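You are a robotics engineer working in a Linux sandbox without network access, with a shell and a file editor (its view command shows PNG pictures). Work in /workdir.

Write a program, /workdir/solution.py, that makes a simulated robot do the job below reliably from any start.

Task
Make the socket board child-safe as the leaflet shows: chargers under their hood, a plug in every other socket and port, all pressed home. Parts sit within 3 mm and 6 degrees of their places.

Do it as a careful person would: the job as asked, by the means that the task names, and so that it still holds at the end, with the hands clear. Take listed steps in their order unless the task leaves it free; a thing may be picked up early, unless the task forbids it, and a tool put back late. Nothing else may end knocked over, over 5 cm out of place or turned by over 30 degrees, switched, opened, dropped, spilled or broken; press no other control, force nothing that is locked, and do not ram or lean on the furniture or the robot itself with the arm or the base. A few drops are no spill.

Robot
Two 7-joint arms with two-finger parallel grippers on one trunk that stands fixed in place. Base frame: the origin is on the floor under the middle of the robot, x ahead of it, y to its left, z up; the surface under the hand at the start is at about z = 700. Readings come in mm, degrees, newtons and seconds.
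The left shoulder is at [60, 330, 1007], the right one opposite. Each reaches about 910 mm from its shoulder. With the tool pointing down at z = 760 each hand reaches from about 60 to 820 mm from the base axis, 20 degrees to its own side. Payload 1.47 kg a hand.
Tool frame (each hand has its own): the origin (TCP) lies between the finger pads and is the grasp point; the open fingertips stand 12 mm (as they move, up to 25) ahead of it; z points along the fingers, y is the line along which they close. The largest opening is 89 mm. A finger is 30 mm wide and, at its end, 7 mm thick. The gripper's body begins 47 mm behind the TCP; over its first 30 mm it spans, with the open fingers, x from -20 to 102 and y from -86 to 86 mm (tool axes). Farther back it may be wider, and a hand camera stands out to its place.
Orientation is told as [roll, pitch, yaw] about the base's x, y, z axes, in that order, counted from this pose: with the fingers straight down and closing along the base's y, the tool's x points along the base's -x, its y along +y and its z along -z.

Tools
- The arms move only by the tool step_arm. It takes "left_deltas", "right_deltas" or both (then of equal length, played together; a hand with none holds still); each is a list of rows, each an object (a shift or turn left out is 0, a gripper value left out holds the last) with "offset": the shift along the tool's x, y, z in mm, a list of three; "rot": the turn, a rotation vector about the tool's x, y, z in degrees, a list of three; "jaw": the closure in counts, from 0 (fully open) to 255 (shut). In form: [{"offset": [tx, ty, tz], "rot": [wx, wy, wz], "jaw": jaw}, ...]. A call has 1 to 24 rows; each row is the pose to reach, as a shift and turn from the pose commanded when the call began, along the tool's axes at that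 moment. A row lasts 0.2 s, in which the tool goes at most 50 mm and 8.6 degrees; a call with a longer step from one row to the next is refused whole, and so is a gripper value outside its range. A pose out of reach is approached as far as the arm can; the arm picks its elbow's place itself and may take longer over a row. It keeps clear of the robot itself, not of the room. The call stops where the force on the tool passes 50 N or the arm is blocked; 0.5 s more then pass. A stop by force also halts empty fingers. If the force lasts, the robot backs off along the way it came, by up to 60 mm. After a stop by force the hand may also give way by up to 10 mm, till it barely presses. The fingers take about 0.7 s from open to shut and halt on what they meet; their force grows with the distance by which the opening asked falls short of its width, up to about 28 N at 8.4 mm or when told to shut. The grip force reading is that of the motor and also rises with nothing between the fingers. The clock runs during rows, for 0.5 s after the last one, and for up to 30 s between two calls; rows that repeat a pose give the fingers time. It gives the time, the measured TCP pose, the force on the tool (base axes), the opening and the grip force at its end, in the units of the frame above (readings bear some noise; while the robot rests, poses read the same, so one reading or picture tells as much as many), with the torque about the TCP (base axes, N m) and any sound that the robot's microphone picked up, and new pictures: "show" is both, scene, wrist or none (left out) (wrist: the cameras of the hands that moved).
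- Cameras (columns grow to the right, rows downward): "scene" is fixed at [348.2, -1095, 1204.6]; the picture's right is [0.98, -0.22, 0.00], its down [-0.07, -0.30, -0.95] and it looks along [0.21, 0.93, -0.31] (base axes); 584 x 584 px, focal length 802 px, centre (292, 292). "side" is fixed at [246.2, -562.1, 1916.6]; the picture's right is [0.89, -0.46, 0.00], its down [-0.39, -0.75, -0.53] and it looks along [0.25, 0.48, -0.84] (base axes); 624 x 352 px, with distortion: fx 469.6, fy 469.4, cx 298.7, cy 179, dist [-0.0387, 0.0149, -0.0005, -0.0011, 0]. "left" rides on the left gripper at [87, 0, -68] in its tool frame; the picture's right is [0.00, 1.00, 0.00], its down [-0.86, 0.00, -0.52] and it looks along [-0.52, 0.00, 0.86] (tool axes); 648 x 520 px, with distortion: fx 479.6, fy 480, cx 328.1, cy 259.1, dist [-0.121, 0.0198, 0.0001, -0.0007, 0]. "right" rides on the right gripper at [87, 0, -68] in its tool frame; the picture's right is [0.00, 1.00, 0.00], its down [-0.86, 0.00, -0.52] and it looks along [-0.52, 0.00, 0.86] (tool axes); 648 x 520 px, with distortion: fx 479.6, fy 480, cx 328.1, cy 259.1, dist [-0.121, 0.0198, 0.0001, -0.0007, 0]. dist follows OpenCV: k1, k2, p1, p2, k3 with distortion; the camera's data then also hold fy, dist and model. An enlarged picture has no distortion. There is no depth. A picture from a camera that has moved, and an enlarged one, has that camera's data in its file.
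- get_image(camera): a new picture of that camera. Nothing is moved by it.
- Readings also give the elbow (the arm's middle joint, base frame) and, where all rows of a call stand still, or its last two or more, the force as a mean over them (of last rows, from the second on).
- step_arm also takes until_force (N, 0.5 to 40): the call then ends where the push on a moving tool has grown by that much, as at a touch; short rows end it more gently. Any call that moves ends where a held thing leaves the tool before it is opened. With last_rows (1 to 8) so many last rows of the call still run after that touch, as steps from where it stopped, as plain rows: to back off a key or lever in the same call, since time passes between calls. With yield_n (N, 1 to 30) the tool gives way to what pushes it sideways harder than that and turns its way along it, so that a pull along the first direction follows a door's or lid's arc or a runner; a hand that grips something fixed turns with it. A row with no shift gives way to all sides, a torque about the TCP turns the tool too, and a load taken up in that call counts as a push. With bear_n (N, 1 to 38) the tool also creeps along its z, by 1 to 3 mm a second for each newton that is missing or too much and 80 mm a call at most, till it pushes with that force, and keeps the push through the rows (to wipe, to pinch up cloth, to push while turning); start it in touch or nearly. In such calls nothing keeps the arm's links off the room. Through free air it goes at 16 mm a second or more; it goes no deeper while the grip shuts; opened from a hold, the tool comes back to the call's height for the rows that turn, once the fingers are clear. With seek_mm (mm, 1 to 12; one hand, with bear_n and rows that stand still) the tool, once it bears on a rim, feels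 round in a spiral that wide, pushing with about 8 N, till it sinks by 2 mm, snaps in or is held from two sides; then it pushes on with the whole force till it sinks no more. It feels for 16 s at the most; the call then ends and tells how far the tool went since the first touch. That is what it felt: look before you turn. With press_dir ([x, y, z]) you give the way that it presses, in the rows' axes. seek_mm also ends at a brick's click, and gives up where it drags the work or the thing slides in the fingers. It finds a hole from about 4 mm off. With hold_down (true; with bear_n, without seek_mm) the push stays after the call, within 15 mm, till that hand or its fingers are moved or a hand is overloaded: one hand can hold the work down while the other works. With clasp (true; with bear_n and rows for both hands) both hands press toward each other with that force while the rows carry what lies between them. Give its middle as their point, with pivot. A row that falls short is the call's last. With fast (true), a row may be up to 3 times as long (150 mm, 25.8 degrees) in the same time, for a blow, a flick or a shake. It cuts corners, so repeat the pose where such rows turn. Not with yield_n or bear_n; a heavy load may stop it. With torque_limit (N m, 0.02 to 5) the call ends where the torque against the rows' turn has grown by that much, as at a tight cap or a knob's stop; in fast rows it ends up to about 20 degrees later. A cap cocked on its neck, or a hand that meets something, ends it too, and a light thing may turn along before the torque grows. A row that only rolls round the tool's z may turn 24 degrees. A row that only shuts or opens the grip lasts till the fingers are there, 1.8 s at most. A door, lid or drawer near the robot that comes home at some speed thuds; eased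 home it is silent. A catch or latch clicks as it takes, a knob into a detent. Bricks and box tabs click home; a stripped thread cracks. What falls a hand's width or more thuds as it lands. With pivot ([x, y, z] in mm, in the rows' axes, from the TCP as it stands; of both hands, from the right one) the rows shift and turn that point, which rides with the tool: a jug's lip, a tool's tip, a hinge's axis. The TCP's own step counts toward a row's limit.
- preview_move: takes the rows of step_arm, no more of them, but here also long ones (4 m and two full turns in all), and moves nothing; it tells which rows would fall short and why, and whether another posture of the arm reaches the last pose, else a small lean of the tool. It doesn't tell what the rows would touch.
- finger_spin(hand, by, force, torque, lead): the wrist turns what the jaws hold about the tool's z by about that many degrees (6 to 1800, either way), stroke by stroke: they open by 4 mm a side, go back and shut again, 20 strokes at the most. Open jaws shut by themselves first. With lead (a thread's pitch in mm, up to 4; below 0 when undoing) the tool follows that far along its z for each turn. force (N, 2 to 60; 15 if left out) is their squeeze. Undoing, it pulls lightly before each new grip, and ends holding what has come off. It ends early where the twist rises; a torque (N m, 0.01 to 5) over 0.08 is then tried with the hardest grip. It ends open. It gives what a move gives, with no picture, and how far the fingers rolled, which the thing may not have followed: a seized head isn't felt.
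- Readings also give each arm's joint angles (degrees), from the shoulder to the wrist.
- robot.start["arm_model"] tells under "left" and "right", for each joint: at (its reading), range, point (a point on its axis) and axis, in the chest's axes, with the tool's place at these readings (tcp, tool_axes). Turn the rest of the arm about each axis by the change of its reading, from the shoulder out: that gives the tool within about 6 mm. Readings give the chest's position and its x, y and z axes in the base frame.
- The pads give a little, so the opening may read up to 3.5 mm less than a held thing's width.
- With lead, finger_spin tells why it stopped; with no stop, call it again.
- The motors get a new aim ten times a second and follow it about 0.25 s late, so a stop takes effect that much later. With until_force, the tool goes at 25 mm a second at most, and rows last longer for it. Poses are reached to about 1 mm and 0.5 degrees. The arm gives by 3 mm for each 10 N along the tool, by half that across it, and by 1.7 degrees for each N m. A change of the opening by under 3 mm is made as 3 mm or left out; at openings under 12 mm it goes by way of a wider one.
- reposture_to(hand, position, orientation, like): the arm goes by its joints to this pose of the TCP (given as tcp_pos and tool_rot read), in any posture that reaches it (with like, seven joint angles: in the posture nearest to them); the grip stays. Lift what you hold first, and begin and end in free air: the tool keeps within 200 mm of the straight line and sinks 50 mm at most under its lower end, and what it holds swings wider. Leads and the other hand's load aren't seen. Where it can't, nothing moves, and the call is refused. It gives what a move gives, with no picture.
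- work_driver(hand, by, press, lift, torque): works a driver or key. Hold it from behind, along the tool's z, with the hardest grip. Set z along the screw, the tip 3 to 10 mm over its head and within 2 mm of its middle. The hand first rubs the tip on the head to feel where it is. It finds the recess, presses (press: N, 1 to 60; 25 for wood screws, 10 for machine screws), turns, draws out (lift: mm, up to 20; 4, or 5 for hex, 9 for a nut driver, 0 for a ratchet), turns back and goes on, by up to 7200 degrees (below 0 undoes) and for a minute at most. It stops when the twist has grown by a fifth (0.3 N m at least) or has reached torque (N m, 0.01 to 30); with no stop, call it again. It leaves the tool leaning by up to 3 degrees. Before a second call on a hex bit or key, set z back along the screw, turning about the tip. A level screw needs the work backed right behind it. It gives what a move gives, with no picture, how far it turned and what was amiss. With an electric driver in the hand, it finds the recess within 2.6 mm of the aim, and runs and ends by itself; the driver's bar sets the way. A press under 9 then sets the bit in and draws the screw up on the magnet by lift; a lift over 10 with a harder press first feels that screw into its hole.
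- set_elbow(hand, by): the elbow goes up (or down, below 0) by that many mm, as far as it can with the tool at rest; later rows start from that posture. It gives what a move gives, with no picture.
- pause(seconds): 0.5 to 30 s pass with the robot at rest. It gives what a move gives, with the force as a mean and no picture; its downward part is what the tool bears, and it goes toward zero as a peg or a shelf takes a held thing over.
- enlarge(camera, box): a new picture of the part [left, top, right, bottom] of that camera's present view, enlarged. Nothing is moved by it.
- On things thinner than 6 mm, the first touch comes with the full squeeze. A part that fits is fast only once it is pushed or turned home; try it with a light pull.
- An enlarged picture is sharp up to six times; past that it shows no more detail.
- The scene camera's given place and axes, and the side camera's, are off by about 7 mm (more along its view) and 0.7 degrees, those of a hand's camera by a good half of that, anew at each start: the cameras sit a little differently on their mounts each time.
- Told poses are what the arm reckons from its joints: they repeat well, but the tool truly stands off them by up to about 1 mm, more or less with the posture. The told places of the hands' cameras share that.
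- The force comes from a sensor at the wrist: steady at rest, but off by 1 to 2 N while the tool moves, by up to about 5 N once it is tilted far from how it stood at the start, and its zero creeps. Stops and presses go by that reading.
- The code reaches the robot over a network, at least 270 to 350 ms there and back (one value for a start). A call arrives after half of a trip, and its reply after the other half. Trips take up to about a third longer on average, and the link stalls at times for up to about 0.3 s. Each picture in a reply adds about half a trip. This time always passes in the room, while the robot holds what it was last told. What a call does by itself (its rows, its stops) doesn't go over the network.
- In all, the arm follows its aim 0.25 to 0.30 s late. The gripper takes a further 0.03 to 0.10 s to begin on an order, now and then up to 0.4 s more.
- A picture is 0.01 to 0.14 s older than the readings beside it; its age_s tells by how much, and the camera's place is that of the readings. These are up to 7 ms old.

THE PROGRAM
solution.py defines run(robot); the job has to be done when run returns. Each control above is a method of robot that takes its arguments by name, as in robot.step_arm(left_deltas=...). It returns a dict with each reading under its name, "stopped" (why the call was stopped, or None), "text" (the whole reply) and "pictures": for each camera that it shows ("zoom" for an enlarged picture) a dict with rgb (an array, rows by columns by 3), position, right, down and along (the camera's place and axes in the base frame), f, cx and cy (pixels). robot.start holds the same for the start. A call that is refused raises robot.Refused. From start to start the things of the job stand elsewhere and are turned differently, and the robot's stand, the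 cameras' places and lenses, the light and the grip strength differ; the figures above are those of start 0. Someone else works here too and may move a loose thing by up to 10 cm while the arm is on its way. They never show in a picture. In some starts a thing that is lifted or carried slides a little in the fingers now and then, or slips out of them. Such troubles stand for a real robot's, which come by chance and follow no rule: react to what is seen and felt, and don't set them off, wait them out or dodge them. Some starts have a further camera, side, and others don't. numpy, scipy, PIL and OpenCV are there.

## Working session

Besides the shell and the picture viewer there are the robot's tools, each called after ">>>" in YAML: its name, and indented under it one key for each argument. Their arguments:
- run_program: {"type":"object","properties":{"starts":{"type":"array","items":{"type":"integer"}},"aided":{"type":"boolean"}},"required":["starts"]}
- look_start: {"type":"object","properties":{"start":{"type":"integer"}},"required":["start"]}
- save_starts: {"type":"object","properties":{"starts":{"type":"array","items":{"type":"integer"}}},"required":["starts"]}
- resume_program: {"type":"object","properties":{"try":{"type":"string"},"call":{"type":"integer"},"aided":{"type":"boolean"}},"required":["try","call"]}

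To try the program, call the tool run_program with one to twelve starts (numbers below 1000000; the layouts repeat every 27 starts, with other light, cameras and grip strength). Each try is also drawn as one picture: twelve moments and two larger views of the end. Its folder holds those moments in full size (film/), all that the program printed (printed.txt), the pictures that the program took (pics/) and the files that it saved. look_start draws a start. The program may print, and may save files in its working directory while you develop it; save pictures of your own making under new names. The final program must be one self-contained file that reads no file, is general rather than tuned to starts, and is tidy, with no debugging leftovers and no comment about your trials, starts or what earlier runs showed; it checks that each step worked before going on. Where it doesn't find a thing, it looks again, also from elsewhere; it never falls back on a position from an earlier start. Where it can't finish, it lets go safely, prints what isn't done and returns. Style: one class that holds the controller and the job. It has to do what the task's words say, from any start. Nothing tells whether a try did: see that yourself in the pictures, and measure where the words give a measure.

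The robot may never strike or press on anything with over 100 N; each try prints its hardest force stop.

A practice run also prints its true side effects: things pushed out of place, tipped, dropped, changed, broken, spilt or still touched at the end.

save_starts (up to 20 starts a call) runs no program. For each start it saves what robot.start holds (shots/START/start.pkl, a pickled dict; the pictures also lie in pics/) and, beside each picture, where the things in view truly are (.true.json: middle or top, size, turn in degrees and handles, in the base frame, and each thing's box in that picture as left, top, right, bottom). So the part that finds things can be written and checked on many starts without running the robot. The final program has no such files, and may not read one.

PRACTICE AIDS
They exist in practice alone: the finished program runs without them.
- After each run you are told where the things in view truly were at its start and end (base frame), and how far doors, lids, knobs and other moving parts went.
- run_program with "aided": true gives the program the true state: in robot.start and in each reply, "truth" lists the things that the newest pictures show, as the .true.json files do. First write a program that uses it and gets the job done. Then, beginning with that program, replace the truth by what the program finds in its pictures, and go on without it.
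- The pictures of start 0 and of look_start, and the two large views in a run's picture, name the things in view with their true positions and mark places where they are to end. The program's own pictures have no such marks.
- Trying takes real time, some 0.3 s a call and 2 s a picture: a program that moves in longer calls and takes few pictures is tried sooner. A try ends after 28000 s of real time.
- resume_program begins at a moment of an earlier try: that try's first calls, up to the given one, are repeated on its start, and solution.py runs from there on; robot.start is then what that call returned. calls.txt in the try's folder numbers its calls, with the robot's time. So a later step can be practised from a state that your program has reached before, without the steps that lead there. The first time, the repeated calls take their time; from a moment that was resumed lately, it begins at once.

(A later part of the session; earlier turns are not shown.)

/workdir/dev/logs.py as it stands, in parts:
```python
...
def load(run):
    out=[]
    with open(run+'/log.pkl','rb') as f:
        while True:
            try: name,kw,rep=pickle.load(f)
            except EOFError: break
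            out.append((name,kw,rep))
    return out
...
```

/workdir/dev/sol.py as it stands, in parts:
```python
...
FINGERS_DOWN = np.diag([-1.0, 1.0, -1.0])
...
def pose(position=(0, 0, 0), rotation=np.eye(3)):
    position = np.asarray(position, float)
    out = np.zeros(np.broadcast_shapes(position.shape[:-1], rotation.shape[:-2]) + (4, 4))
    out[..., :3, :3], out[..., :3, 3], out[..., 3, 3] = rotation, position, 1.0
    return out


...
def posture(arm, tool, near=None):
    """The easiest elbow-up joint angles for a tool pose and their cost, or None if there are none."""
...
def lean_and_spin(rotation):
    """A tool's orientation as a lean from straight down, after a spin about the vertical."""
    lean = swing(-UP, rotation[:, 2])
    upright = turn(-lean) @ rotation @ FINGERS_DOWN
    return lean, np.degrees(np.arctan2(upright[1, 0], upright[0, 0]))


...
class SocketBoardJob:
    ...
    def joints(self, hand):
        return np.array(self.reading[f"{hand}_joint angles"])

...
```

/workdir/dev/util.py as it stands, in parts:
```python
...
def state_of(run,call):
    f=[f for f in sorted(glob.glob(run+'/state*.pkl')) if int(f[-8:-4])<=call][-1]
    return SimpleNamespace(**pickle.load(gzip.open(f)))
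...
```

```bash
cd /workdir && cat src/g_handle.py
```

```text
    # ------------------------------------------------------------ taking and leaving parts

    def forget(self, item):
        self.loose = [other for other in self.loose if other is not item]

    def inspect(self, item):
        """Measures how a loose part lies, from two sides or more."""
        kind, views, seen_from = item.kind, [], []
        guess = middle_of(kind, item.frame)
        least = 3 if item.setbacks else 2
        while len(views) < least + 2:
            hand = self.go_to_see(self.hands_for(guess), guess, 190 + 2 * kind.radius, kind.radius, seen_from, item)
            views.append(self.look(hand, guess + 1.15 * (kind.radius + 8) * np.vstack([np.eye(3), -np.eye(3)])))
            if len(views) >= least:
                latest = views[-3:]
                frame, share = locate(kind, latest, [self.clear_for(view, kind, item) for view in latest], guess, 10)
                self.note("inspect", kind, frame, share, latest)
                if share > 0.5:
                    item.frame = frame
                    return
                if share < 0.25:
                    break
        self.forget(item)
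        raise RuntimeError(f"the {kind.name} is not where it was")

    def withdraw(self, hand, gap):
        """Opens the fingers and draws them back the way they came."""
        self.set_gap(hand, gap)
        self.held = None
        self.glide(hand, backed(self.tool(hand), APPROACH), 18.0)

    def pick(self, item, carry):
        """Takes a part, after a last look at it, and lifts it."""
        kind, hand, gap = item.kind, carry.hand, opening_for(carry.width, carry.skew)
        self.travel(hand, backed(skewed(kind, item.frame, carry.skew) @ carry.grasp, APPROACH), gap)
        view = self.look_at(hand, kind, item.frame, 10)
        frame, share = follow(kind, item.frame, view, self.clear_for(view, kind, item), [1.5, 1.5, 0.7, 1, 1, 2])
        self.note("before the grasp", kind, frame, share, [view])
        if share < 0.35 or apart(frame, item.frame)[0] > 6:
            raise RuntimeError(f"the {kind.name} has been moved")
        item.frame = frame
        target = skewed(kind, frame, carry.skew) @ carry.grasp
        way_in = np.array([backed(target, distance) for distance in APPROACH * np.array([0.95, 0.8, 0.6, 0.4, 0.2, 0.1, 0, 0])])
        if not self.play(hand, way_in, until_force=7) and apart(self.tool(hand), target)[0] > 2.5:
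            item.barred.append(carry.grasp)
            self.glide(hand, backed(self.tool(hand), APPROACH), 18.0)
            raise RuntimeError(f"the fingers met something on the way to the {kind.name}")
        self.set_gap(hand, 0)
        if abs(self.gap(hand) - carry.width + 1) > 2.8:
            self.withdraw(hand, max(gap, self.gap(hand) + 5))
            raise RuntimeError(f"the fingers did not close on the {kind.name} as planned")
        self.forget(item)
        in_hand = inverse(carry.grasp)
        self.held = SimpleNamespace(item=item, kind=kind, hand=hand, frame=in_hand, width=carry.width,
                                    contact=apply(in_hand, carry.contact[None])[0], taken_at=target)
        self.glide(hand, shifted(self.tool(hand), UP * LIFT), 12.0)
        self.measure_held()

    def check_grip(self):
        if self.gap(self.held.hand) < self.held.width - 4:
            raise RuntimeError(f"the {self.held.kind.name} has slipped out of the fingers")

    def measure_held(self):
        """Measures how the part sits in the fingers, between which it may have slid or turned."""
        self.check_grip()
        held = self.held
        view = self.look_at(held.hand, held.kind, self.tool(held.hand) @ held.frame, 10)
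        clear, basis = self.clear_for(view, held.kind), view.tool @ pose(held.contact)

        def fit(slide, pitch):
            guess = basis @ pose(slide, about(1, pitch)) @ pose(-held.contact) @ held.frame
            return follow(held.kind, guess, view, clear, [3, 0.4, 3, 0.6, 5, 0.6], basis)

        frame, share = fit([0, 0, 0], 0)
        if share < 0.6:
            others = [fit([x, 0, z], pitch) for x, z, pitch in lattice([-5, 0, 5], [0, 5], [-24, -12, 0, 12, 24])]
            frame, share = max([(frame, share + 0.05)] + others, key=lambda found: found[1])
        self.note("in hand", held.kind, frame, share, [view])
        if share < 0.35:
            raise RuntimeError(f"the {held.kind.name} is not to be made out in the fingers")
        held.frame = inverse(view.tool) @ frame
        return view

    def put_down(self, target):
        """Lowers the tool to this pose, or till the part touches, and leaves the part there."""
        held, hand = self.held, self.held.hand
        self.travel(hand, shifted(target, UP * 25))
        self.check_grip()
        self.play(hand, np.array([shifted(target, UP * height) for height in (20, 15, 10, 7, 5, 3, 1.5, 0, -1, -1)]),
                  until_force=4)
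        held.item.frame, held.item.barred = self.tool(hand) @ held.frame, []
        self.withdraw(hand, opening_for(held.width))
        self.loose.append(held.item)

    # ------------------------------------------------------------ seating parts

    def choose_seat(self):
        """The number and the pose on the board of the free seat that suits the part best as it is held."""
        held, arm = self.held, self.arms[self.held.hand]
        options = [(number, held.kind.seats[number] @ twin) for number in self.free_seats(held.kind)
                   for twin in held.kind.twins]
        tools = np.array([self.board @ seat @ inverse(held.frame) for _, seat in options])
        room = room_cost(margins_of(self.heights()), shifted(tools, UP * 1.5), np.full(len(tools), held.width))
        cost = room + reach_cost(arm, tools) + [SEAT_ORDER * (number != held.seat) for number, _ in options]
        for i in np.argsort(cost):
            if np.isfinite(cost[i]) and within_reach(arm, tools[i], LIFT):
                return options[i]
        raise RuntimeError(f"no free seat can be reached with the {held.kind.name} held so")

    def over_seat(self, seat, height):
        """The tool's pose that holds the part at this height over its seat."""
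        return self.board @ shifted(seat, UP * height) @ inverse(self.held.frame)

    def height_over(self, seat):
        return (inverse(self.board @ seat) @ self.tool(self.held.hand) @ self.held.frame)[2, 3]

    def come_over_seat(self):
        """Carries the part over a seat, following the board if that has been moved."""
        hand, kind = self.held.hand, self.held.kind
        height = CHARGER.top + PAD_HEIGHT + 15 if kind is HOOD else kind.entry + 25
        for _ in range(3):
            number, seat = self.choose_seat()
            before = self.board
            self.travel(hand, self.over_seat(seat, height))
            self.check_grip()
            if self.track_board(self.look(hand)) is None:
                self.find_board([hand])
            if apart(before, self.board)[0] < 10:
                self.measure_held()
                if kind is HOOD:
                    self.glide(hand, self.over_seat(seat, height))
                return number, seat
        raise RuntimeError("the board does not stay put")

    def line_up(self, seat):
        """Brings the part just over its seat, by pictures that show both."""
        hand, height = self.held.hand, self.held.kind.entry + HOVER
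        self.glide(hand, self.over_seat(seat, height), 5.0, until_force=7)
        for _ in range(4):
            if self.track_board(self.look(hand), (2, 2, 1, 0.2, 0.2, 0.5)) is None:
                raise RuntimeError("the board is not where it was")
            self.track_board(self.measure_held(), (0.4, 0.4, 0.2, 0.05, 0.05, 0.1), 15)
            distance, angle = apart(self.tool(hand) @ self.held.frame, self.board @ shifted(seat, UP * height))
            self.note("line up", distance, angle)
            if distance < 2 and angle < 1.5:
                return
            self.glide(hand, self.over_seat(seat, height), 5.0, until_force=7)
        raise RuntimeError("the part does not come to rest over its seat")

    def bear_down(self, hand, zero, force, most):
        """Shifts the tool's aim toward this push along the board's normal and away from any push across it."""
        normal, load = self.board[:3, 2], self.force(hand) - zero
        step = np.clip(ARM_GIVE * (force - load @ normal), -most, most)
        across = load - (load @ normal) * normal
        shift = SIDE_GIVE * across - step * normal
        tool = self.tool(hand)
        self.play(hand, np.array([shifted(tool, shift * share) for share in (0.4, 0.8, 1, 1)]))
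        self.note("bear", step, self.force(hand) - zero, self.reading.get("heard"))
        return (self.force(hand) - zero) @ normal

    def press_home(self, hand, zero, press):
        """Presses ever harder till the part snaps home, then eases off; true if it was heard."""
        snapped, push = False, (self.force(hand) - zero) @ self.board[:3, 2]
        for _ in range(12):
            push = self.bear_down(hand, zero, min(push + 8, press + 3), 6.0)
            snapped = snapped or bool(self.reading.get("heard"))
            if push > (0.6 * press if snapped else press):
                break
        self.ease_off(hand, zero)
        return snapped

    def ease_off(self, hand, zero):
        for _ in range(5):
            if self.bear_down(hand, zero, 1.0, 12.0) < 4:
                return

    def engage(self, seat, zero, feel):
        """Lets the part find its way into the seat under a light push; true if it has gone in a little."""
        hand, entry = self.held.hand, self.held.kind.entry
        heights = (HOVER - 1, HOVER - 1, 2, 0) + (() if feel else (-1.5, -3, -4.5, -4.5))
        self.play(hand, np.array([self.over_seat(seat, entry + height) for height in heights]), until_force=9)
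        if feel:
            down = self.tool(hand)[:3, :3].T @ -self.board[:3, 2]
            self.play(hand, self.tool(hand)[None], bear_n=10, seek_mm=4, press_dir=down.tolist())
        for _ in range(3):
            self.note("engage", self.height_over(seat) - entry, self.force(hand) - zero)
            if self.height_over(seat) < entry - 3:
                return True
            self.bear_down(hand, zero, 10.0, 3.0)
        return False

    def seat_height(self, hand, kind, seat):
        """How far a part stands out of this seat, as seen; None if it isn't seen there."""
        view = self.look_at(hand, kind, self.board @ seat, 22)
        self.track_board(view, (2, 2, 0.7, 0.2, 0.2, 0.5), 15, [(kind, self.board @ seat)])
        clear, home = self.clear_for(view, kind), self.board @ seat
        frame, share = max((follow(kind, home @ pose(UP * height), view, clear, [0.4, 0.4, 4, 1, 1, 1], home)
                            for height in (0, 4, 9)), key=lambda found: found[1])
        self.note("seated", kind, frame, share, [view], (inverse(home) @ frame)[:3, 3])
        return (inverse(home) @ frame)[2, 3] if share > 0.35 else None

    def insert(self):
        """Seats the held part and lets go of it."""
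        held, hand, kind = self.held, self.held.hand, self.held.kind
        number, seat = self.come_over_seat()
        for attempt in range(3):
            self.line_up(seat)
            zero = self.force(hand)
            if self.engage(seat, zero, feel=attempt > 0):
                if self.press_home(hand, zero, kind.press) or self.height_over(seat) < 1.5:
                    self.withdraw(hand, opening_for(held.width))
                    self.confirm(hand, held.item, number, seat)
                    return
            self.ease_off(hand, zero)
            self.glide(hand, self.over_seat(seat, kind.entry + HOVER + 8), 4.0)
            self.measure_held()
        raise RuntimeError(f"the {kind.name} does not go in")

    def confirm(self, hand, item, number, seat):
        """Checks that a part is home, and presses it with the fingertips if it stands out."""
        kind = item.kind
        for attempt in range(4):
            height = self.seat_height(hand, kind, seat)
            if height is not None and height < 1.5:
                self.seated[kind.name][number] = seat
                return
            item.frame = self.board @ shifted(seat, UP * (height or 0))
            self.loose.append(item)
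            if height is not None and attempt:
                self.press_with_tips(hand, kind, item.frame)
            self.go_to_see([hand], middle_of(kind, item.frame), 190 + 2 * kind.radius, kind.radius, [], item)
            self.forget(item)
        self.loose.append(item)
        raise RuntimeError(f"the {kind.name} is not seated")

    def press_with_tips(self, hand, kind, frame):
        """Presses on the top of a part with the shut fingers."""
        arm = self.arms[hand]
        top = apply(frame, [[0, 0, kind.top + tip_reach(0)]])[0]
        tools = pose(top, frame[:3, :3] @ about(2, np.arange(0, 360, 90)) @ FINGERS_DOWN)
        target = tools[np.argmin(reach_cost(arm, tools))]
        self.travel(hand, backed(target, 15), 0)
        zero = self.force(hand)
        self.glide(hand, backed(target, -2), 3.0, until_force=5)
        self.press_home(hand, zero, kind.press)
        self.glide(hand, backed(self.tool(hand), APPROACH))

    # ------------------------------------------------------------ the whole job

    def deliver(self, item):
        """Brings one part into a seat, by way of other rests where the first grasp cannot seat it."""
        kind = item.kind
        for _ in range(5):
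            self.inspect(item)
            margins = margins_of(prop_up(self.heights(item), kind, item.frame))
            carry = plan(self.arms, kind, item.frame, self.free_seats(kind), margins, self.mat, self.level, item.barred)
            self.note("plan", carry)
            if carry is None:
                item.barred.clear()
                raise RuntimeError(f"there is no way to take the {kind.name}")
            self.pick(item, carry)
            if carry.seat is not None:
                self.held.seat = carry.seat
                return self.insert()
            self.put_down(carry.end @ inverse(self.held.frame))
        raise RuntimeError(f"the {kind.name} does not come to lie handily")

    def recover(self):
        """After a setback: a part still held goes back to where it was taken, and the hand ends open and clear."""
        held = self.held
        if held is None:
            return
        hand = held.hand
        try:
            self.check_grip()
            self.glide(hand, shifted(self.tool(hand), UP * 20), 8.0)
            target = held.item.frame @ inverse(held.frame)
            self.put_down(target if apart(target, held.taken_at)[1] < 12 else held.taken_at)
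        except (RuntimeError, self.robot.Refused):
            if self.gap(hand) > 2:
                self.glide(hand, shifted(self.tool(hand), -UP * 150), 5.0, until_force=5)
            self.withdraw(hand, opening_for(max(self.gap(hand), held.width)))

    def fill(self, kind):
        """Fills the seats of one kind, for as long as there is hope."""
        setbacks = surveys = 0
        while self.free_seats(kind) and setbacks < 12:
            items = [item for item in self.loose if item.kind is kind]
            item = min(items, key=lambda item: (item.setbacks, item.frame[0, 3]), default=None)
            try:
                if item is None or item.setbacks > 2 + surveys:
                    if surveys == 4:
                        return
                    surveys += 1
                    self.survey(SURVEYS[(surveys - 1) % 2])
                else:
                    self.deliver(item)
            except (RuntimeError, self.robot.Refused) as setback:
                print(f"Setback: {setback}.")
                setbacks += 1
                if item is not None:
                    item.setbacks += 1
                self.recover()

    def work(self):
        try:
            self.unfold()
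            self.first_survey()
            for kind in LEAFLET_ORDER:
                self.fill(kind)
            self.activate(None)
        except (RuntimeError, self.robot.Refused) as setback:
            print(f"Stopped: {setback}.")
        missing = [f"{len(kind.seats) - len(self.seated[kind.name])} x {kind.name}" for kind in LEAFLET_ORDER
                   if len(self.seated[kind.name]) < len(kind.seats)]
        print(f"Not done: {', '.join(missing)}." if missing else "All parts are seated.")

    def note(self, *_):
        pass


def run(robot):
    SocketBoardJob(robot).work()
```

```bash
cd /workdir && cat dev/build.py dev/hook_log.py dev/hook_trace.py dev/show.py dev/moves.py dev/util.py; ls runs
```

```text
import sys,glob
src=''.join(open(f).read() for f in sorted(glob.glob('/workdir/src/*.py')))
open('/workdir/dev/sol.py','w').write(src)
resume=[a for a in sys.argv[1:] if a.endswith('.pkl')]
for h in [a for a in sys.argv[1:] if not a.endswith('.pkl')]: src+='\n\n'+open('/workdir/dev/hook_%s.py'%h).read()
if resume: src=src.replace('RESUME = None','RESUME = %r'%('/workdir/'+resume[0]))
open('/workdir/solution.py','w').write(src)
print(len(src.splitlines()),'lines')
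import pickle, time as _time


class Logged:
    """Records every call and reply; pictures go to PNG files."""
    def __init__(self, robot):
        self._r = robot; self.Refused = robot.Refused; self.start = robot.start
        self._f = open('log.pkl', 'wb'); self._n = 0
        self._put('start', {}, robot.start)
    def _put(self, name, kw, reply):
        if isinstance(reply, dict):
            reply = dict(reply)
            reply['pictures'] = {k: {**p, 'rgb': cv2.imencode('.png', p['rgb'], [cv2.IMWRITE_PNG_COMPRESSION, 1])[1]} for k, p in reply.get('pictures', {}).items()}
        pickle.dump((name, kw, reply), self._f); self._f.flush(); self._n += 1
    def __getattr__(self, name):
        def call(**kw):
            try:
                reply = getattr(self._r, name)(**kw)
            except self.Refused as e:
                self._put(name, kw, 'REFUSED ' + str(e)); raise
            self._put(name, kw, reply)
            return reply
        return call
RESUME = None


class Traced(SocketBoardJob):
    """Prints and draws what the job measures."""
    def __init__(self, robot, out='.'):
        self.base = 0; self.robot = robot; self.reading = robot.start
        if not RESUME: super().__init__(robot)
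        else: self.restore(RESUME)
        self.out = out; self.trace = open(out + '/trace.txt', 'w'); self.count = 0
    def say(self, *a):
        self.trace.write('[%d %.0f] ' % (self.robot._n - 1, self.reading['time_s']) + ' '.join(str(x) for x in a) + '\n'); self.trace.flush()
    def note(self, what, *a):
        f = lambda x: np.round(x, 1).tolist() if isinstance(x, (float, np.ndarray, np.floating)) else x
        if what == 'plan':
            c = a[0]
            if c is None: return self.say('plan None')
            return self.say('plan', c.hand, 'w', c.width, 'skew', c.skew, 'seat', c.seat, 'cost %.1f' % c.cost, 'pitch %.0f' % angle_between(c.grasp[:3, 2], -UP),
                            'end', f(c.end[:3, 3]), 'tilt %.0f' % angle_between(c.end[:3, 2], UP), 'tooltilt %.0f' % angle_between((c.end @ c.grasp)[:3, 2], -UP))
        if len(a) >= 4 and hasattr(a[0], 'pieces'):
            kind, frame, share, views = a[:4]
            extra = [np.round(x, 2).tolist() for x in a[4:]]
            if what == 'in hand':
                d = inverse(views[0].tool) @ frame @ inverse(self.held.frame)
                extra = ['moved', f(apply(d, self.held.contact[None])[0] - self.held.contact), f(rotvec_of(d[:3, :3]))]
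            self.say(what, kind.name, f(middle_of(kind, frame)), 'tilt %.0f yaw %.0f' % (angle_between(frame[:3, 2], UP), np.degrees(np.arctan2(frame[1, 0], frame[0, 0]))), 'share %.2f' % share, *extra)
            for k, v in enumerate(views):
                im = np.clip(v.rgb[:, :, ::-1], 0, 255).astype(np.uint8).copy()
                for p in kind.pieces:
                    cv2.polylines(im, [cv2.convexHull(np.int32(np.clip(project(v, apply(frame, p.points)), -9999, 9999) * 8))], True, (0, 255, 0), 1, cv2.LINE_AA, 3)
                if kind.mark is not None: cv2.polylines(im, [np.int32(project(v, apply(frame, kind.mark)) * 8)], True, (255, 255, 0), 1, cv2.LINE_AA, 3)
                for p in project(v, apply(self.board, BOARD_LINES.points)):
                    if abs(p).max() < 5000: cv2.circle(im, (int(p[0] * 8), int(p[1] * 8)), 10, (0, 0, 255), -1, cv2.LINE_AA, 3)
                cv2.putText(im, '%d %s %.2f' % (self.robot._n - 1, what, share), (4, 22), 0, 0.8, (0, 255, 255), 2, cv2.LINE_AA)
                cv2.imwrite('%s/v%04d_%s%d.jpg' % (self.out, self.robot._n - 1, what.replace(' ', ''), k), im)
            return
        self.say(what, *[f(x) for x in a])
    def track_board(self, view, *a, **k):
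        before = self.board; m = super().track_board(view, *a, **k)
        if m is None: self.say('board lost')
        else:
            d = inverse(before) @ self.board
            self.say('board %.2f %d' % agreement([m], self.board), np.round(d[:3, 3], 2).tolist(), np.round(rotvec_of(d[:3, :3]), 2).tolist())
        return m
    def list_parts(self, views):
        super().list_parts(views); self.say('listed', [(i.kind.name[:5], np.round(middle_of(i.kind, i.frame)).astype(int).tolist()) for i in self.loose])
    def play(self, hand, poses, gap=None, **o):
        ok = super().play(hand, poses, gap, **o)
        if not ok: self.say('STOP', self.reading['stopped'], self.force(hand))
        elif self.reading.get('heard') and self.reading.get('heard') != 'snap': self.say('HEARD', self.reading['heard'])
        return ok
    def deliver(self, item):
        state = {k: v for k, v in vars(self).items() if k not in ('robot', 'trace', 'loose', 'out', 'reading', 'base') and not callable(v)}
        state['loose'] = [{**vars(i), 'kind': i.kind.name} for i in self.loose]
        import gzip
        with gzip.open('%s/state%04d.pkl' % (self.out, self.robot._n - 1 + self.base), 'wb', 1) as f: pickle.dump(state, f)
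        self.say('=== deliver', item.kind.name, np.round(middle_of(item.kind, item.frame)))
        super().deliver(item)
    def restore(self, path):
        import gzip
        state = pickle.load(gzip.open(path)); kinds = {k.name: k for k in LEAFLET_ORDER}
        state['loose'] = [SimpleNamespace(**{**i, 'kind': kinds[i['kind']]}) for i in state['loose']]
        vars(self).update(state); self.base = int(path[-8:-4])
        self.unfold = self.first_survey = lambda: None
    def recover(self):
        import sys; self.say('SETBACK', sys.exc_info()[1]); super().recover()


def run(robot):
    job = Traced(Logged(robot))
    try: job.work()
    finally: print('time', job.reading['time_s'], 'calls', job.robot._n)
import sys,glob
from mont import mont
run=sys.argv[1]; files=[]
for n in sys.argv[2:]: files+=sorted(glob.glob('%s/v%04d*.jpg'%(run,int(n))))
cols=min(4,len(files)); mont(files,cols,0.7 if cols>2 else 1,'/workdir/dev/m1.png')
from util import *
run=sys.argv[1]; L=logs.load(run); S=state_of(run,int(sys.argv[2]))
def tool(r,h): return pose(r[h+'_tcp_pos'],Rotation.from_euler('xyz',r[h+'_tool_rot'],degrees=True).as_matrix()@FINGERS_DOWN)
for c in range(int(sys.argv[2]),int(sys.argv[3])+1):
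    name,kw,rep=L[c]
    prev=[r for _,_,r in L[:c] if isinstance(r,dict) and 'left_tcp_pos' in r][-1]
    if name=='step_arm':
        h='left' if 'left_deltas' in kw else 'right'; rows=kw[h+'_deltas']
        end=tool(prev,h)@pose(rows[-1]['offset'],turn(rows[-1]['rot'])); p=posture(S.arms[h],end); T=tool(rep,h); l,s=lean_and_spin(T[:3,:3])
        print(c,h,len(rows),'to',end[:3,3].round(),'miss',np.round(apart(end,T),1),'lean',l[:2].round(),'spin %.0f'%s,'q',np.round(rep[h+'_joint angles']),'want',None if p is None else p.joints.round(),rep['stopped'] and rep['stopped'][:60])
    else: print(c,name,{k:np.round(v) if k not in('hand','camera') else v for k,v in kw.items()} if name!='enlarge' else '',rep if isinstance(rep,str) else '')
import sys; sys.path.insert(0,'/workdir/dev')
from sol import *
import sol, pickle, time, logs, glob
np.set_printoptions(precision=2,suppress=True,linewidth=170)
TRUTH=pickle.load(open('/workdir/dev/truth.pkl','rb'))
def true_board(s):
    b=[x for x in TRUTH[s%27] if x['name']=='socket board'][0]
    R=about(2,b['yaw']); return pose(np.array(b['centre'])+R@[-1,-11,17.5],R)
def told_mounts(start):
    out={}
    for h in ('left','right'):
        R=Rotation.from_euler('xyz',start[h+'_tool_rot'],degrees=True).as_matrix()@FINGERS_DOWN
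        out[h]=inverse(pose(start[h+'_tcp_pos'],R))@told_frame(start['pictures'][h])
    return out
def views_of(run):
    L=logs.load(run); M=told_mounts(L[0][2]); out=[]; last=L[0][2]
    for k,(name,kw,rep) in enumerate(L):
        if not isinstance(rep,dict): continue
        if 'left_finger_gap' in rep: last=rep
        if name in('get_image','enlarge'):
            h=kw['camera']; p=list(logs.decode(rep)['pictures'].values())[0]
            v=view_of(p,M[h],last[h+'_finger_gap']); v.hand=h; v.zoom=name=='enlarge'; v.call=k
            out.append(develop(v,M[h],np.zeros(3),np.ones(3)))
    return out,M
def bgr(v,gain=1): return np.clip(v.rgb[:,:,::-1]*gain,0,255).astype(np.uint8).copy()
def dots(im,px,col,r=1):
    for p in px:
        if abs(p).max()<5000: cv2.circle(im,(int(p[0]*8),int(p[1]*8)),int(r*8),col,-1,cv2.LINE_AA,3)
def tile(ims,cols,scale=1,out='/workdir/dev/m1.png'):
    ims=[cv2.resize(i,None,fx=scale,fy=scale,interpolation=cv2.INTER_AREA if scale<1 else cv2.INTER_CUBIC) for i in ims]
    ims=[i if i.ndim==3 else cv2.cvtColor(i,cv2.COLOR_GRAY2BGR) for i in ims]
    h=max(i.shape[0] for i in ims);w=max(i.shape[1] for i in ims)
    M=np.zeros(((len(ims)+cols-1)//cols*h,cols*w,3),np.uint8)
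    for k,i in enumerate(ims): M[k//cols*h:k//cols*h+i.shape[0],k%cols*w:k%cols*w+i.shape[1]]=i
    cv2.imwrite(out,M)
def label(im,t): cv2.putText(im,t,(4,16),0,0.55,(0,255,255),1,cv2.LINE_AA); return im
def draw(im,v,kind,frame,col=(0,255,0)):
    for p in kind.pieces:
        h=cv2.convexHull(np.int32(np.clip(project(v,apply(frame,p.points)),-9999,9999)*8)); cv2.polylines(im,[h],True,col,1,cv2.LINE_AA,3)
    if kind.mark is not None: cv2.polylines(im,[np.int32(project(v,apply(frame,kind.mark))*8)],True,(255,255,0),1,cv2.LINE_AA,3)
def cutview(v,P,half,size=200):
    sc=size/(2*half/grain(v,P)); sh=size/2-sc*project(v,P)
    im=cv2.warpAffine(bgr(v),np.c_[np.eye(2)*sc,sh],(size,size),flags=cv2.INTER_CUBIC)
    return im,SimpleNamespace(f=v.f*sc,centre=v.centre*sc+sh,camera=v.camera)
def describe(kind,f):
    return '%s tilt %.0f yaw %.0f'%(np.round(middle_of(kind,f),1),angle_between(f[:3,2],UP),np.degrees(np.arctan2(f[1,0],f[0,0])))
KIND={k.name:k for k in LEAFLET_ORDER}
def load_sets(run):
    D=pickle.load(open(run+'/sets.pkl','rb')); V,M=views_of(run)
    for v in V: develop(v,D['mount'][v.hand],np.zeros(3),D['white'][v.hand])
    return D,{v.call:v for v in V}
import gzip
def state_of(run,call):
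    f=[f for f in sorted(glob.glob(run+'/state*.pkl')) if int(f[-8:-4])<=call][-1]
    return SimpleNamespace(**pickle.load(gzip.open(f)))
_L={}
def view_at(run,call,S):
    if run not in _L: _L[run]=logs.load(run)
    L=_L[run]; name,kw,rep=L[call]; h=kw['camera']
    last=[r for _,_,r in L[:call+1] if isinstance(r,dict) and 'left_finger_gap' in r][-1]
    v=view_of(list(logs.decode(rep)['pictures'].values())[0],S.told_mount[h],last[h+'_finger_gap']); v.hand=h
    return develop(v,S.mount[h],S.bias[h],S.white[h])
003_start0
004_start0
005_start0
006_start0
007_start0
008_start0
009_start7
010_start11
010_start3
011_start10
011_start11
011_start12
011_start3
012_start11
013_start11
014_start11
```

View /workdir/start0/pics/000_scene.png

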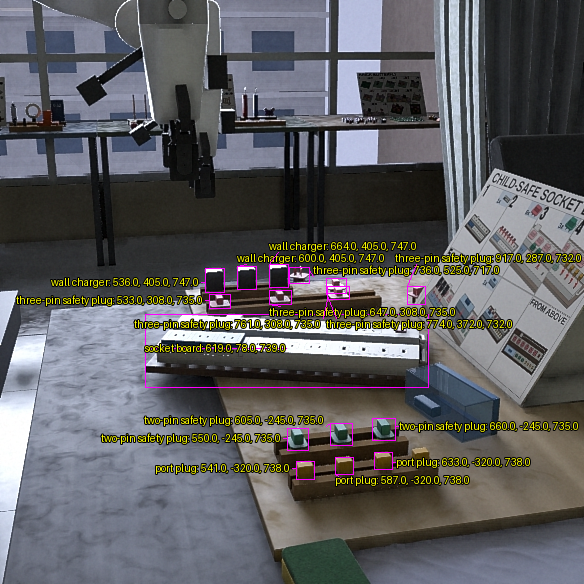

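```bash
cd /workdir/dev && cat logs.py; python - <<'E'
from util import *
L=logs.load('../runs/014_start11')
S=state_of('../runs/014_start11',100)
def tool(r,h): return pose(r[h+'_tcp_pos'],Rotation.from_euler('xyz',r[h+'_tool_rot'],degrees=True).as_matrix()@FINGERS_DOWN)
for c in range(1,150):
    name,kw,rep=L[c]
    if name in('step_arm','reposture_to') and isinstance(rep,dict):
        h=kw.get('hand') or ('left' if 'left_deltas' in kw else 'right')
        n=len(kw.get(h+'_deltas',[]))
        if 0<n<5: continue
        T=tool(rep,h); p=posture(S.arms[h],T); l,s=lean_and_spin(T[:3,:3])
        print(c,h[0],n,T[:3,3].round(),l[:2].round(),'%.0f'%s,'q',np.round(rep[h+'_joint angles']).astype(int),'el',np.round(rep[h+'_elbow']).astype(int),'want',None if p is None else p.joints.round().astype(int))
E
```

```text
import pickle,cv2,glob
def load(run):
    out=[]
    with open(run+'/log.pkl','rb') as f:
        while True:
            try: name,kw,rep=pickle.load(f)
            except EOFError: break
            out.append((name,kw,rep))
    return out
def decode(rep):
    rep=dict(rep); rep['pictures']={k:{**p,'rgb':cv2.imdecode(p['rgb'],1)} for k,p in rep['pictures'].items()}
    return rep
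2 l 0 [ 400.  520. 1100.] [-0. -0.] -180 q [-31 -17   2 112   1  85 -30] el [  31  311 1303] want [-33 -17   3 112   1  85 -30]
4 r 0 [ 400. -520. 1100.] [-0.  0.] -180 q [-31 -17   1 112   0  85 -30] el [  31 -311 1303] want [-32 -17   2 112   1  85 -30]
5 l 6 [ 639.  478. 1166.] [  0. -33.] 180 q [-24   0   6  96  12  52 -22] el [ 112  347 1300] want [-81   1  65  97  10  52 -21]
7 l 5 [ 639.  260. 1165.] [  0. -33.] -180 q [-12  -4  20 101  -4  49  10] el [  95  319 1302] want [ 21  -3 -12 101  -8  49  12]
9 l 5 [ 639.   50. 1165.] [  0. -33.] -180 q [  5  13  30  81 -28  61  42] el [ 169  293 1282] want [ 37  12  -7  82 -18  58  36]
11 l 7 [666.  30. 954.] [-18.  -3.] -147 q [ 0 39 32 75 -4 61 60] el [ 278  303 1208] want [21 35  1 74 18 62 48]
13 l 9 [529. -46. 941.] [  7. -30.] -83 q [ 37  17  10 106 -41  48 169] el [ 163  241 1272] want [ 91  24 -51 108 -11  40 150]
15 l 24 [ 570. -122.  954.] [  7. -18.] 94 q [ 26  43  35  67 -44  74 -22] el [ 254  202 1193] want [ 48  38  -2  69 -18  66 -33]
18 l 9 [642. -64. 976.] [-5. -9.] 150 q [ 17  46  33  57 -26  73  15] el [ 282  232 1180] want [32 42  4 58 -4 70  6]
20 l 15 [ 404.  520. 1098.] [-0.  0.] 180 q [-37 -16   6 112   2  84 -31] el [  38  306 1303] want [-32 -16   2 112   1  84 -30]
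21 r 6 [ 639. -482. 1166.] [ -0. -33.] 180 q [-24   0   6  97  12  52 -22] el [ 112 -347 1300] want [-83   1  66  97  10  52 -21]
23 r 6 [ 639. -260. 1167.] [ -0. -33.] 180 q [-12  -4  19 101  -4  49  10] el [  94 -319 1303] want [ 23  -3 -14 101  -7  49  12]
25 r 5 [ 638.  -50. 1166.] [  0. -33.] -180 q [  5  13  30  82 -28  61  41] el [ 168 -293 1282] want [ 35  12  -5  82 -18  58  36]
27 r 7 [ 656. -149.  952.] [19. -3.] 146 q [-13  28  30  89   4  59  45] el [ 241 -343 1243] want [10 26  1 88 20 61 36]
29 r 9 [523. -74. 943.] [ -7. -31.] 83 q [ 13   2  22 127 -41  37 162] el [ 110 -298 1299] want [120  13 -87 129 -19  30 147]
31 r 24 [581.  -3. 955.] [-10. -10.] -97 q [  8  33  40  82 -36  75 -29] el [ 248 -270 1230] want [ 41  27  -6  84 -12  67 -42]
32 r 5 [594.  12. 958.] [-11.  -6.] -60 q [ 10  43  45  67 -40  86 -67] el [ 277 -253 1196] want [ 38  35  -2  69 -11  77 -81]
34 r 12 [642.  -9. 968.] [-10.  -8.] -148 q [ 16  44  32  58 -34  84  12] el [ 280 -237 1185] want [ 34  41  -1  60 -12  78   3]
36 r 14 [ 400. -523. 1099.] [ 0. -0.] -180 q [-32 -17   2 112   1  84 -30] el [  32 -311 1303] want [-31 -17   1 112   1  84 -30]
37 l 11 [652. 190. 878.] [-17.   6.] -177 q [-12  37  26  84   3  65  12] el [ 275  352 1211] want [ 6 35  2 84 18 67  3]
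39 l 7 [625.  92. 879.] [19. -4.] 146 q [ 15  39  20  79 -32  74   9] el [ 270  255 1205] want [ 35  37  -8  80 -14  69   0]
41 l 5 [626. 145. 800.] [0. 0.] 175 q [  2  38  20  95 -16  51  23] el [ 277  306 1209] want [16 36  3 96 -3 49 15]
43 l 8 [626. 145. 762.] [0. 1.] 174 q [  2  42  19  95 -17  47  23] el [ 291  305 1194] want [19 40 -1 96  1 45 12]
47 l 23 [ 583. -112.  827.] [ 0. -1.] 7 q [  16   61   47   61  -43   73 -114] el [ 312  216 1117] want [  41   52    0   63   -1   65 -132]
53 l 8 [ 582. -113.  803.] [-0. -1.] 7 q [  16   63   46   62  -44   70 -114] el [ 316  217 1109] want [  40   53    1   64   -1   62 -132]
63 l 24 [605. 248. 841.] [ 7. -8.] -166 q [ -2  21  13 115 -20  40  39] el [ 211  322 1263] want [ 14  20  -3 115 -11  38  33]
64 l 18 [626. 516. 856.] [ 12. -14.] -26 q [ -2  22 -16 114  -4  28 141] el [ 218  349 1259] want [ -7  22 -10 114  -8  28 144]
66 l 14 [674. 580. 857.] [-12.   1.] -90 q [-29  51   6  58   6  76  63] el [ 292  451 1149] want [-28  51   5  58   6  76  63]
68 l 11 [676. 546. 772.] [ 3. -2.] -125 q [-24  47   7  82 -10  49  42] el [ 291  425 1169] want [-20  47   2  82  -5  49  39]
70 l 8 [678. 546. 734.] [ 3. -2.] -125 q [-24  51   6  81 -10  45  42] el [ 302  429 1150] want [-20  51   1  81  -4  45  39]
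74 l 11 [635. 164. 776.] [ 2. -3.] -150 q [  2  38  17  98 -19  44  59] el [ 280  306 1206] want [19 37 -2 99 -2 42 48]
75 l 10 [636. 163. 750.] [ 2. -3.] -150 q [  4  41  15  98 -20  41  60] el [ 290  302 1194] want [16 40  1 98 -5 40 51]
80 l 9 [586. 189. 870.] [ -6. -17.] -86 q [  5  12  10 127   0  24 108] el [ 168  312 1284] want [ 14  11   0 127   4  24 105]
82 l 11 [598. 142. 773.] [ 21. -36.] -150 q [ 34  30  -8 117 -77  32 126] el [ 224  227 1233] want [ 49  33 -25 118 -69  25 123]
84 l 8 [619. 152. 748.] [ 21. -36.] -150 q [ 32  36  -9 113 -79  28 127] el [ 245  222 1214] want [ 38  37 -15 113 -76  26 126]
88 l 12 [564.  79. 779.] [-0. 28.] 180 q [ 9 56 22 67 -6 85 28] el [ 323  269 1132] want [19 54  5 67  6 85 21]
89 l 10 [563.  79. 753.] [-1. 28.] 180 q [ 9 58 22 68 -6 82 27] el [ 327  269 1123] want [22 56  0 68 10 83 18]
94 l 9 [525. 127. 874.] [-14. -12.] -117 q [  2   6  20 132  15  27  73] el [ 139  309 1293] want [  6   6  16 132  16  27  72]
96 l 11 [ 399.  520. 1101.] [-0. -0.] 180 q [-13 -18 -14 112  -4  85 -25] el [  18  333 1302] want [-32 -17   2 112   1  85 -30]
97 r 17 [494.  77. 769.] [ -0. -53.] -180 q [-68 -68 122 122  24  -2  60] el [  -4  -52 1092] want [ 59  55   8  98  85 -52 -36]
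99 r 8 [527.  78. 749.] [  0. -53.] -179 q [-76 -70 125 117  23  -5  59] el [  33  -43 1080] want [ 50  60  16  92  78 -55 -39]
103 r 16 [ 689. -100.  830.] [-7. -2.] -83 q [-141  -53  152   66   16   66  -83] el [ 279 -184 1147] want [ 24  49  -2  67  -6  65 -72]
112 r 16 [525.  76. 774.] [  0. -53.] -180 q [-72 -72 123 114  57   0  29] el [  12  -43 1069] want [ 57  55   7  95  84 -49 -39]
113 r 10 [524.  77. 749.] [  0. -53.] -180 q [-73 -75 125 113  58  -1  30] el [  17  -39 1055] want [ 59  58   5  94  83 -48 -36]
116 r 17 [ 398. -519. 1102.] [-0.  0.] 180 q [-55 -19  21 113   6  85 -35] el [  47 -279 1300] want [-34 -17   4 113   1  85 -30]
117 l 9 [709. 446. 866.] [19. -3.] 146 q [ -1  39  -5  81 -18  56 -29] el [ 285  339 1201] want [  0  39  -7  81 -17  56 -30]
119 l 12 [654. 500. 865.] [ -3. -19.] 55 q [ -43   27   28  108   -5   30 -141] el [ 204  432 1247] want [ -33   25   17  108    4   30 -147]
121 l 7 [685. 535. 771.] [-31. -26.] 71 q [ -58   56   40   90   14   38 -154] el [ 229  538 1137] want [ -59   57   41   90   11   38 -153]
123 l 8 [697. 516. 742.] [-32. -26.] 73 q [ -55   60   39   87   14   36 -153] el [ 245  536 1117] want [ -55   60   39   87   14   36 -153]
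127 l 24 [646.  -5. 833.] [-18.  -6.] -113 q [30 39 -4 88 24 41 77] el [ 258  220 1200] want [24 39  3 89 17 40 81]
130 l 14 [ 569.   39. 1165.] [  0. -34.] 180 q [ 48   1 -11  95 -23  58  43] el [ 105  296 1299] want [104   2 -69  95 -20  57  42]
134 l 17 [698. 516. 769.] [-30. -26.] 73 q [ -17   50  -13   85   64   55 -175] el [ 302  416 1158] want [ -53   55   36   89   18   37 -153]
135 l 10 [697. 514. 743.] [-31. -26.] 73 q [ -23   52   -4   84   60   50 -176] el [ 300  436 1147] want [ -54   59   38   88   15   35 -153]
138 l 7 [699. 375. 881.] [ -4. -19.] 56 q [  10   27  -17  102   23   35 -145] el [ 239  313 1244] want [  -8   26    3  103    7   33 -135]
140 l 24 [726. 403. 884.] [-8. -9.] -121 q [ 21  47 -46  77  46  66  27] el [ 298  280 1179] want [-11  38   3  79   9  56  45]
141 l 8 [735. 412. 884.] [-10.  -5.] -60 q [ 17  54 -49  65  51  77  89] el [ 318  294 1151] want [-11  44   1  68  11  65 105]
145 l 8 [751. 375. 762.] [-5. -4.] -53 q [ 21  67 -48  64  54  66  99] el [ 339  267 1088] want [ -7  57   4  67   2  54 120]
149 l 17 [ 528. -120.  829.] [-1.  5.] -173 q [ 63  51 -33  71  31  70  35] el [ 200  115 1157] want [42 46  0 72  4 65 48]
```

```bash
cd /workdir/dev && python - <<'E'
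from util import *
L=logs.load('../runs/014_start11')
rows=L[134][1]['left_deltas']
open('/workdir/solution.py','w').write('''
import time
def run(robot):
    rows=%r
    print(robot.start['left_joint angles'], robot.start['time_s'])
    r=robot.preview_move(left_deltas=rows)
    print({k:v for k,v in r.items() if k!='pictures'})
    r=robot.step_arm(left_deltas=rows)
    print(r['left_joint angles'], r['left_tcp_pos'], r['left_elbow'], r['time_s'])
    r=robot.set_elbow(hand='left',by=150)
    print(r['text'])
    r=robot.set_elbow(hand='left',by=-60)
    print(r['left_joint angles'], r['left_tcp_pos'], r['left_elbow'], r['time_s'])
    r=robot.set_elbow(hand='left',by=200)
    print(r['left_joint angles'], r['left_tcp_pos'], r['left_elbow'], r['time_s'])
    r=robot.preview_move(left_deltas=[{'offset':[0,0,-100],'rot':[0,0,-60]}])
    print({k:v for k,v in r.items() if k!='pictures'})
    r=robot.preview_move(left_deltas=[{'offset':[0,0,-100],'rot':[0,0,60]}])
    print({k:v for k,v in r.items() if k!='pictures'})
'''%rows)
E
sed -n 130,137p ../runs/014_start11/calls.txt | cut -c1-150
```

```text
130 292.9 s step_arm
131 293.3 s get_image
132 294.5 s enlarge
133 297.3 s step_arm
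134 301.9 s step_arm
135 304.9 s step_arm
136 306.4 s step_arm
137 307.9 s step_arm
```

>>> resume_program:
  try: "014_start11"
  call: 133

```text
start 11: the program ran to its end; ended at 308 s after 7 calls; force stops 0; side effects: none; picture: runs/015_start11/film.png
truly, at the start (base frame, mm): socket board middle [641.0, -74.0, 739.0], turned -173.0 degrees; wall charger middle [536.0, 405.0, 747.0], turned -90.0 degrees; wall charger middle [600.0, 405.0, 747.0], turned -90.0 degrees; wall charger middle [664.0, 405.0, 747.0], turned -90.0 degrees; three-pin safety plug middle [712.0, 498.0, 718.0], turned -10.0 degrees; three-pin safety plug middle [872.0, 307.0, 732.0], turned -173.0 degrees; three-pin safety plug middle [625.0, 145.0, 732.0], turned -5.0 degrees; three-pin safety plug middle [826.0, 422.0, 732.0], turned -72.0 degrees; three-pin safety plug middle [675.0, 543.0, 716.0], turned 145.0 degrees; three-pin safety plug middle [754.0, 374.0, 732.0], turned -53.0 degrees; two-pin safety plug middle [550.0, -245.0, 735.0], turned -90.0 degrees; two-pin safety plug middle [605.0, -245.0, 735.0], turned -90.0 degrees; two-pin safety plug middle [660.0, -245.0, 735.0], turned -90.0 degrees; port plug middle [541.0, -320.0, 738.0], turned -90.0 degrees; port plug middle [587.0, -320.0, 738.0], turned -90.0 degrees; port plug middle [633.0, -320.0, 738.0], turned -90.0 degrees
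truly, at the end (base frame, mm): socket board middle [640.0, -73.0, 739.0], turned -173.0 degrees; wall charger middle [536.0, 405.0, 747.0], turned -90.0 degrees; wall charger middle [600.0, 405.0, 747.0], turned -90.0 degrees; wall charger middle [664.0, 405.0, 747.0], turned -90.0 degrees; three-pin safety plug middle [638.0, -104.0, 773.0], turned -168.0 degrees; three-pin safety plug middle [872.0, 307.0, 732.0], turned -173.0 degrees; three-pin safety plug middle [580.0, -113.0, 756.0], turned -173.0 degrees; three-pin safety plug middle [826.0, 422.0, 732.0], turned -72.0 degrees; three-pin safety plug middle [551.0, 78.0, 731.0], turned 91.0 degrees; three-pin safety plug middle [754.0, 374.0, 732.0], turned -53.0 degrees; two-pin safety plug middle [550.0, -245.0, 735.0], turned -90.0 degrees; two-pin safety plug middle [605.0, -245.0, 735.0], turned -90.0 degrees; two-pin safety plug middle [660.0, -245.0, 735.0], turned -90.0 degrees; port plug middle [541.0, -320.0, 738.0], turned -90.0 degrees; port plug middle [587.0, -320.0, 738.0], turned -90.0 degrees; port plug middle [633.0, -320.0, 738.0], turned -90.0 degrees
[47.3, 1.3, -11.2, 91.4, -21.8, 61.1, 42.3] 297.3
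{'stopped': None, 'text': 'every row is in reach', 'every row is in reach': ''}
[-16.6, 49.5, -13.4, 84.9, 64.9, 55.5, -175.2] [697.3, 515.8, 769.1] [302.0, 415.2, 1158.0] 302.1
time_s: 303.3
left_tcp_pos: [697.3, 515.1, 769.2]
left_tool_rot: [-35.3, 20.2, 66.4]
left_wrist_force: [0.1, 0.2, 0.0]
left_ft_torque: [-0.02, 0.0, -0.03]
left_finger_gap: 88.8
left_grasp_force: 0.1
left_joint angles: [-16.5, 49.5, -13.4, 85.0, 64.9, 55.5, -175.2]
left_elbow: [301.9, 414.1, 1159.0]
left hand out of reach, approached as far as the arm can: row 1
right_tcp_pos: [397.2, -518.9, 1101.9]
right_tool_rot: [0.3, 0.0, 179.7]
right_wrist_force: [0.6, -0.4, 0.0]
right_ft_torque: [0.06, 0.08, -0.01]
right_finger_gap: 33.5
right_grasp_force: 0.0
right_joint angles: [-54.4, -19.0, 20.6, 112.7, 6.4, 85.0, -35.1]
right_elbow: [47.0, -279.1, 1299.9]
chest position: [-0.1, 0.1, 1007.0]
chest axes: [[1.0, 0.0, 0.0], [0.0, 1.0, 0.0], [0.0, 0.0, 1.0]]
[-64.9, 65.0, 52.5, 89.3, -10.2, 35.8, -136.3] [697.4, 515.3, 769.4] [216.0, 564.9, 1102.1] 305.6
[-40.9, 50.2, 19.9, 87.4, 37.8, 42.0, -164.6] [697.0, 515.4, 768.9] [266.1, 485.0, 1155.9] 307.5
{'stopped': None, 'text': 'every row is in reach', 'every row is in reach': ''}
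{'stopped': None, 'text': 'every row is in reach', 'every row is in reach': ''}
```

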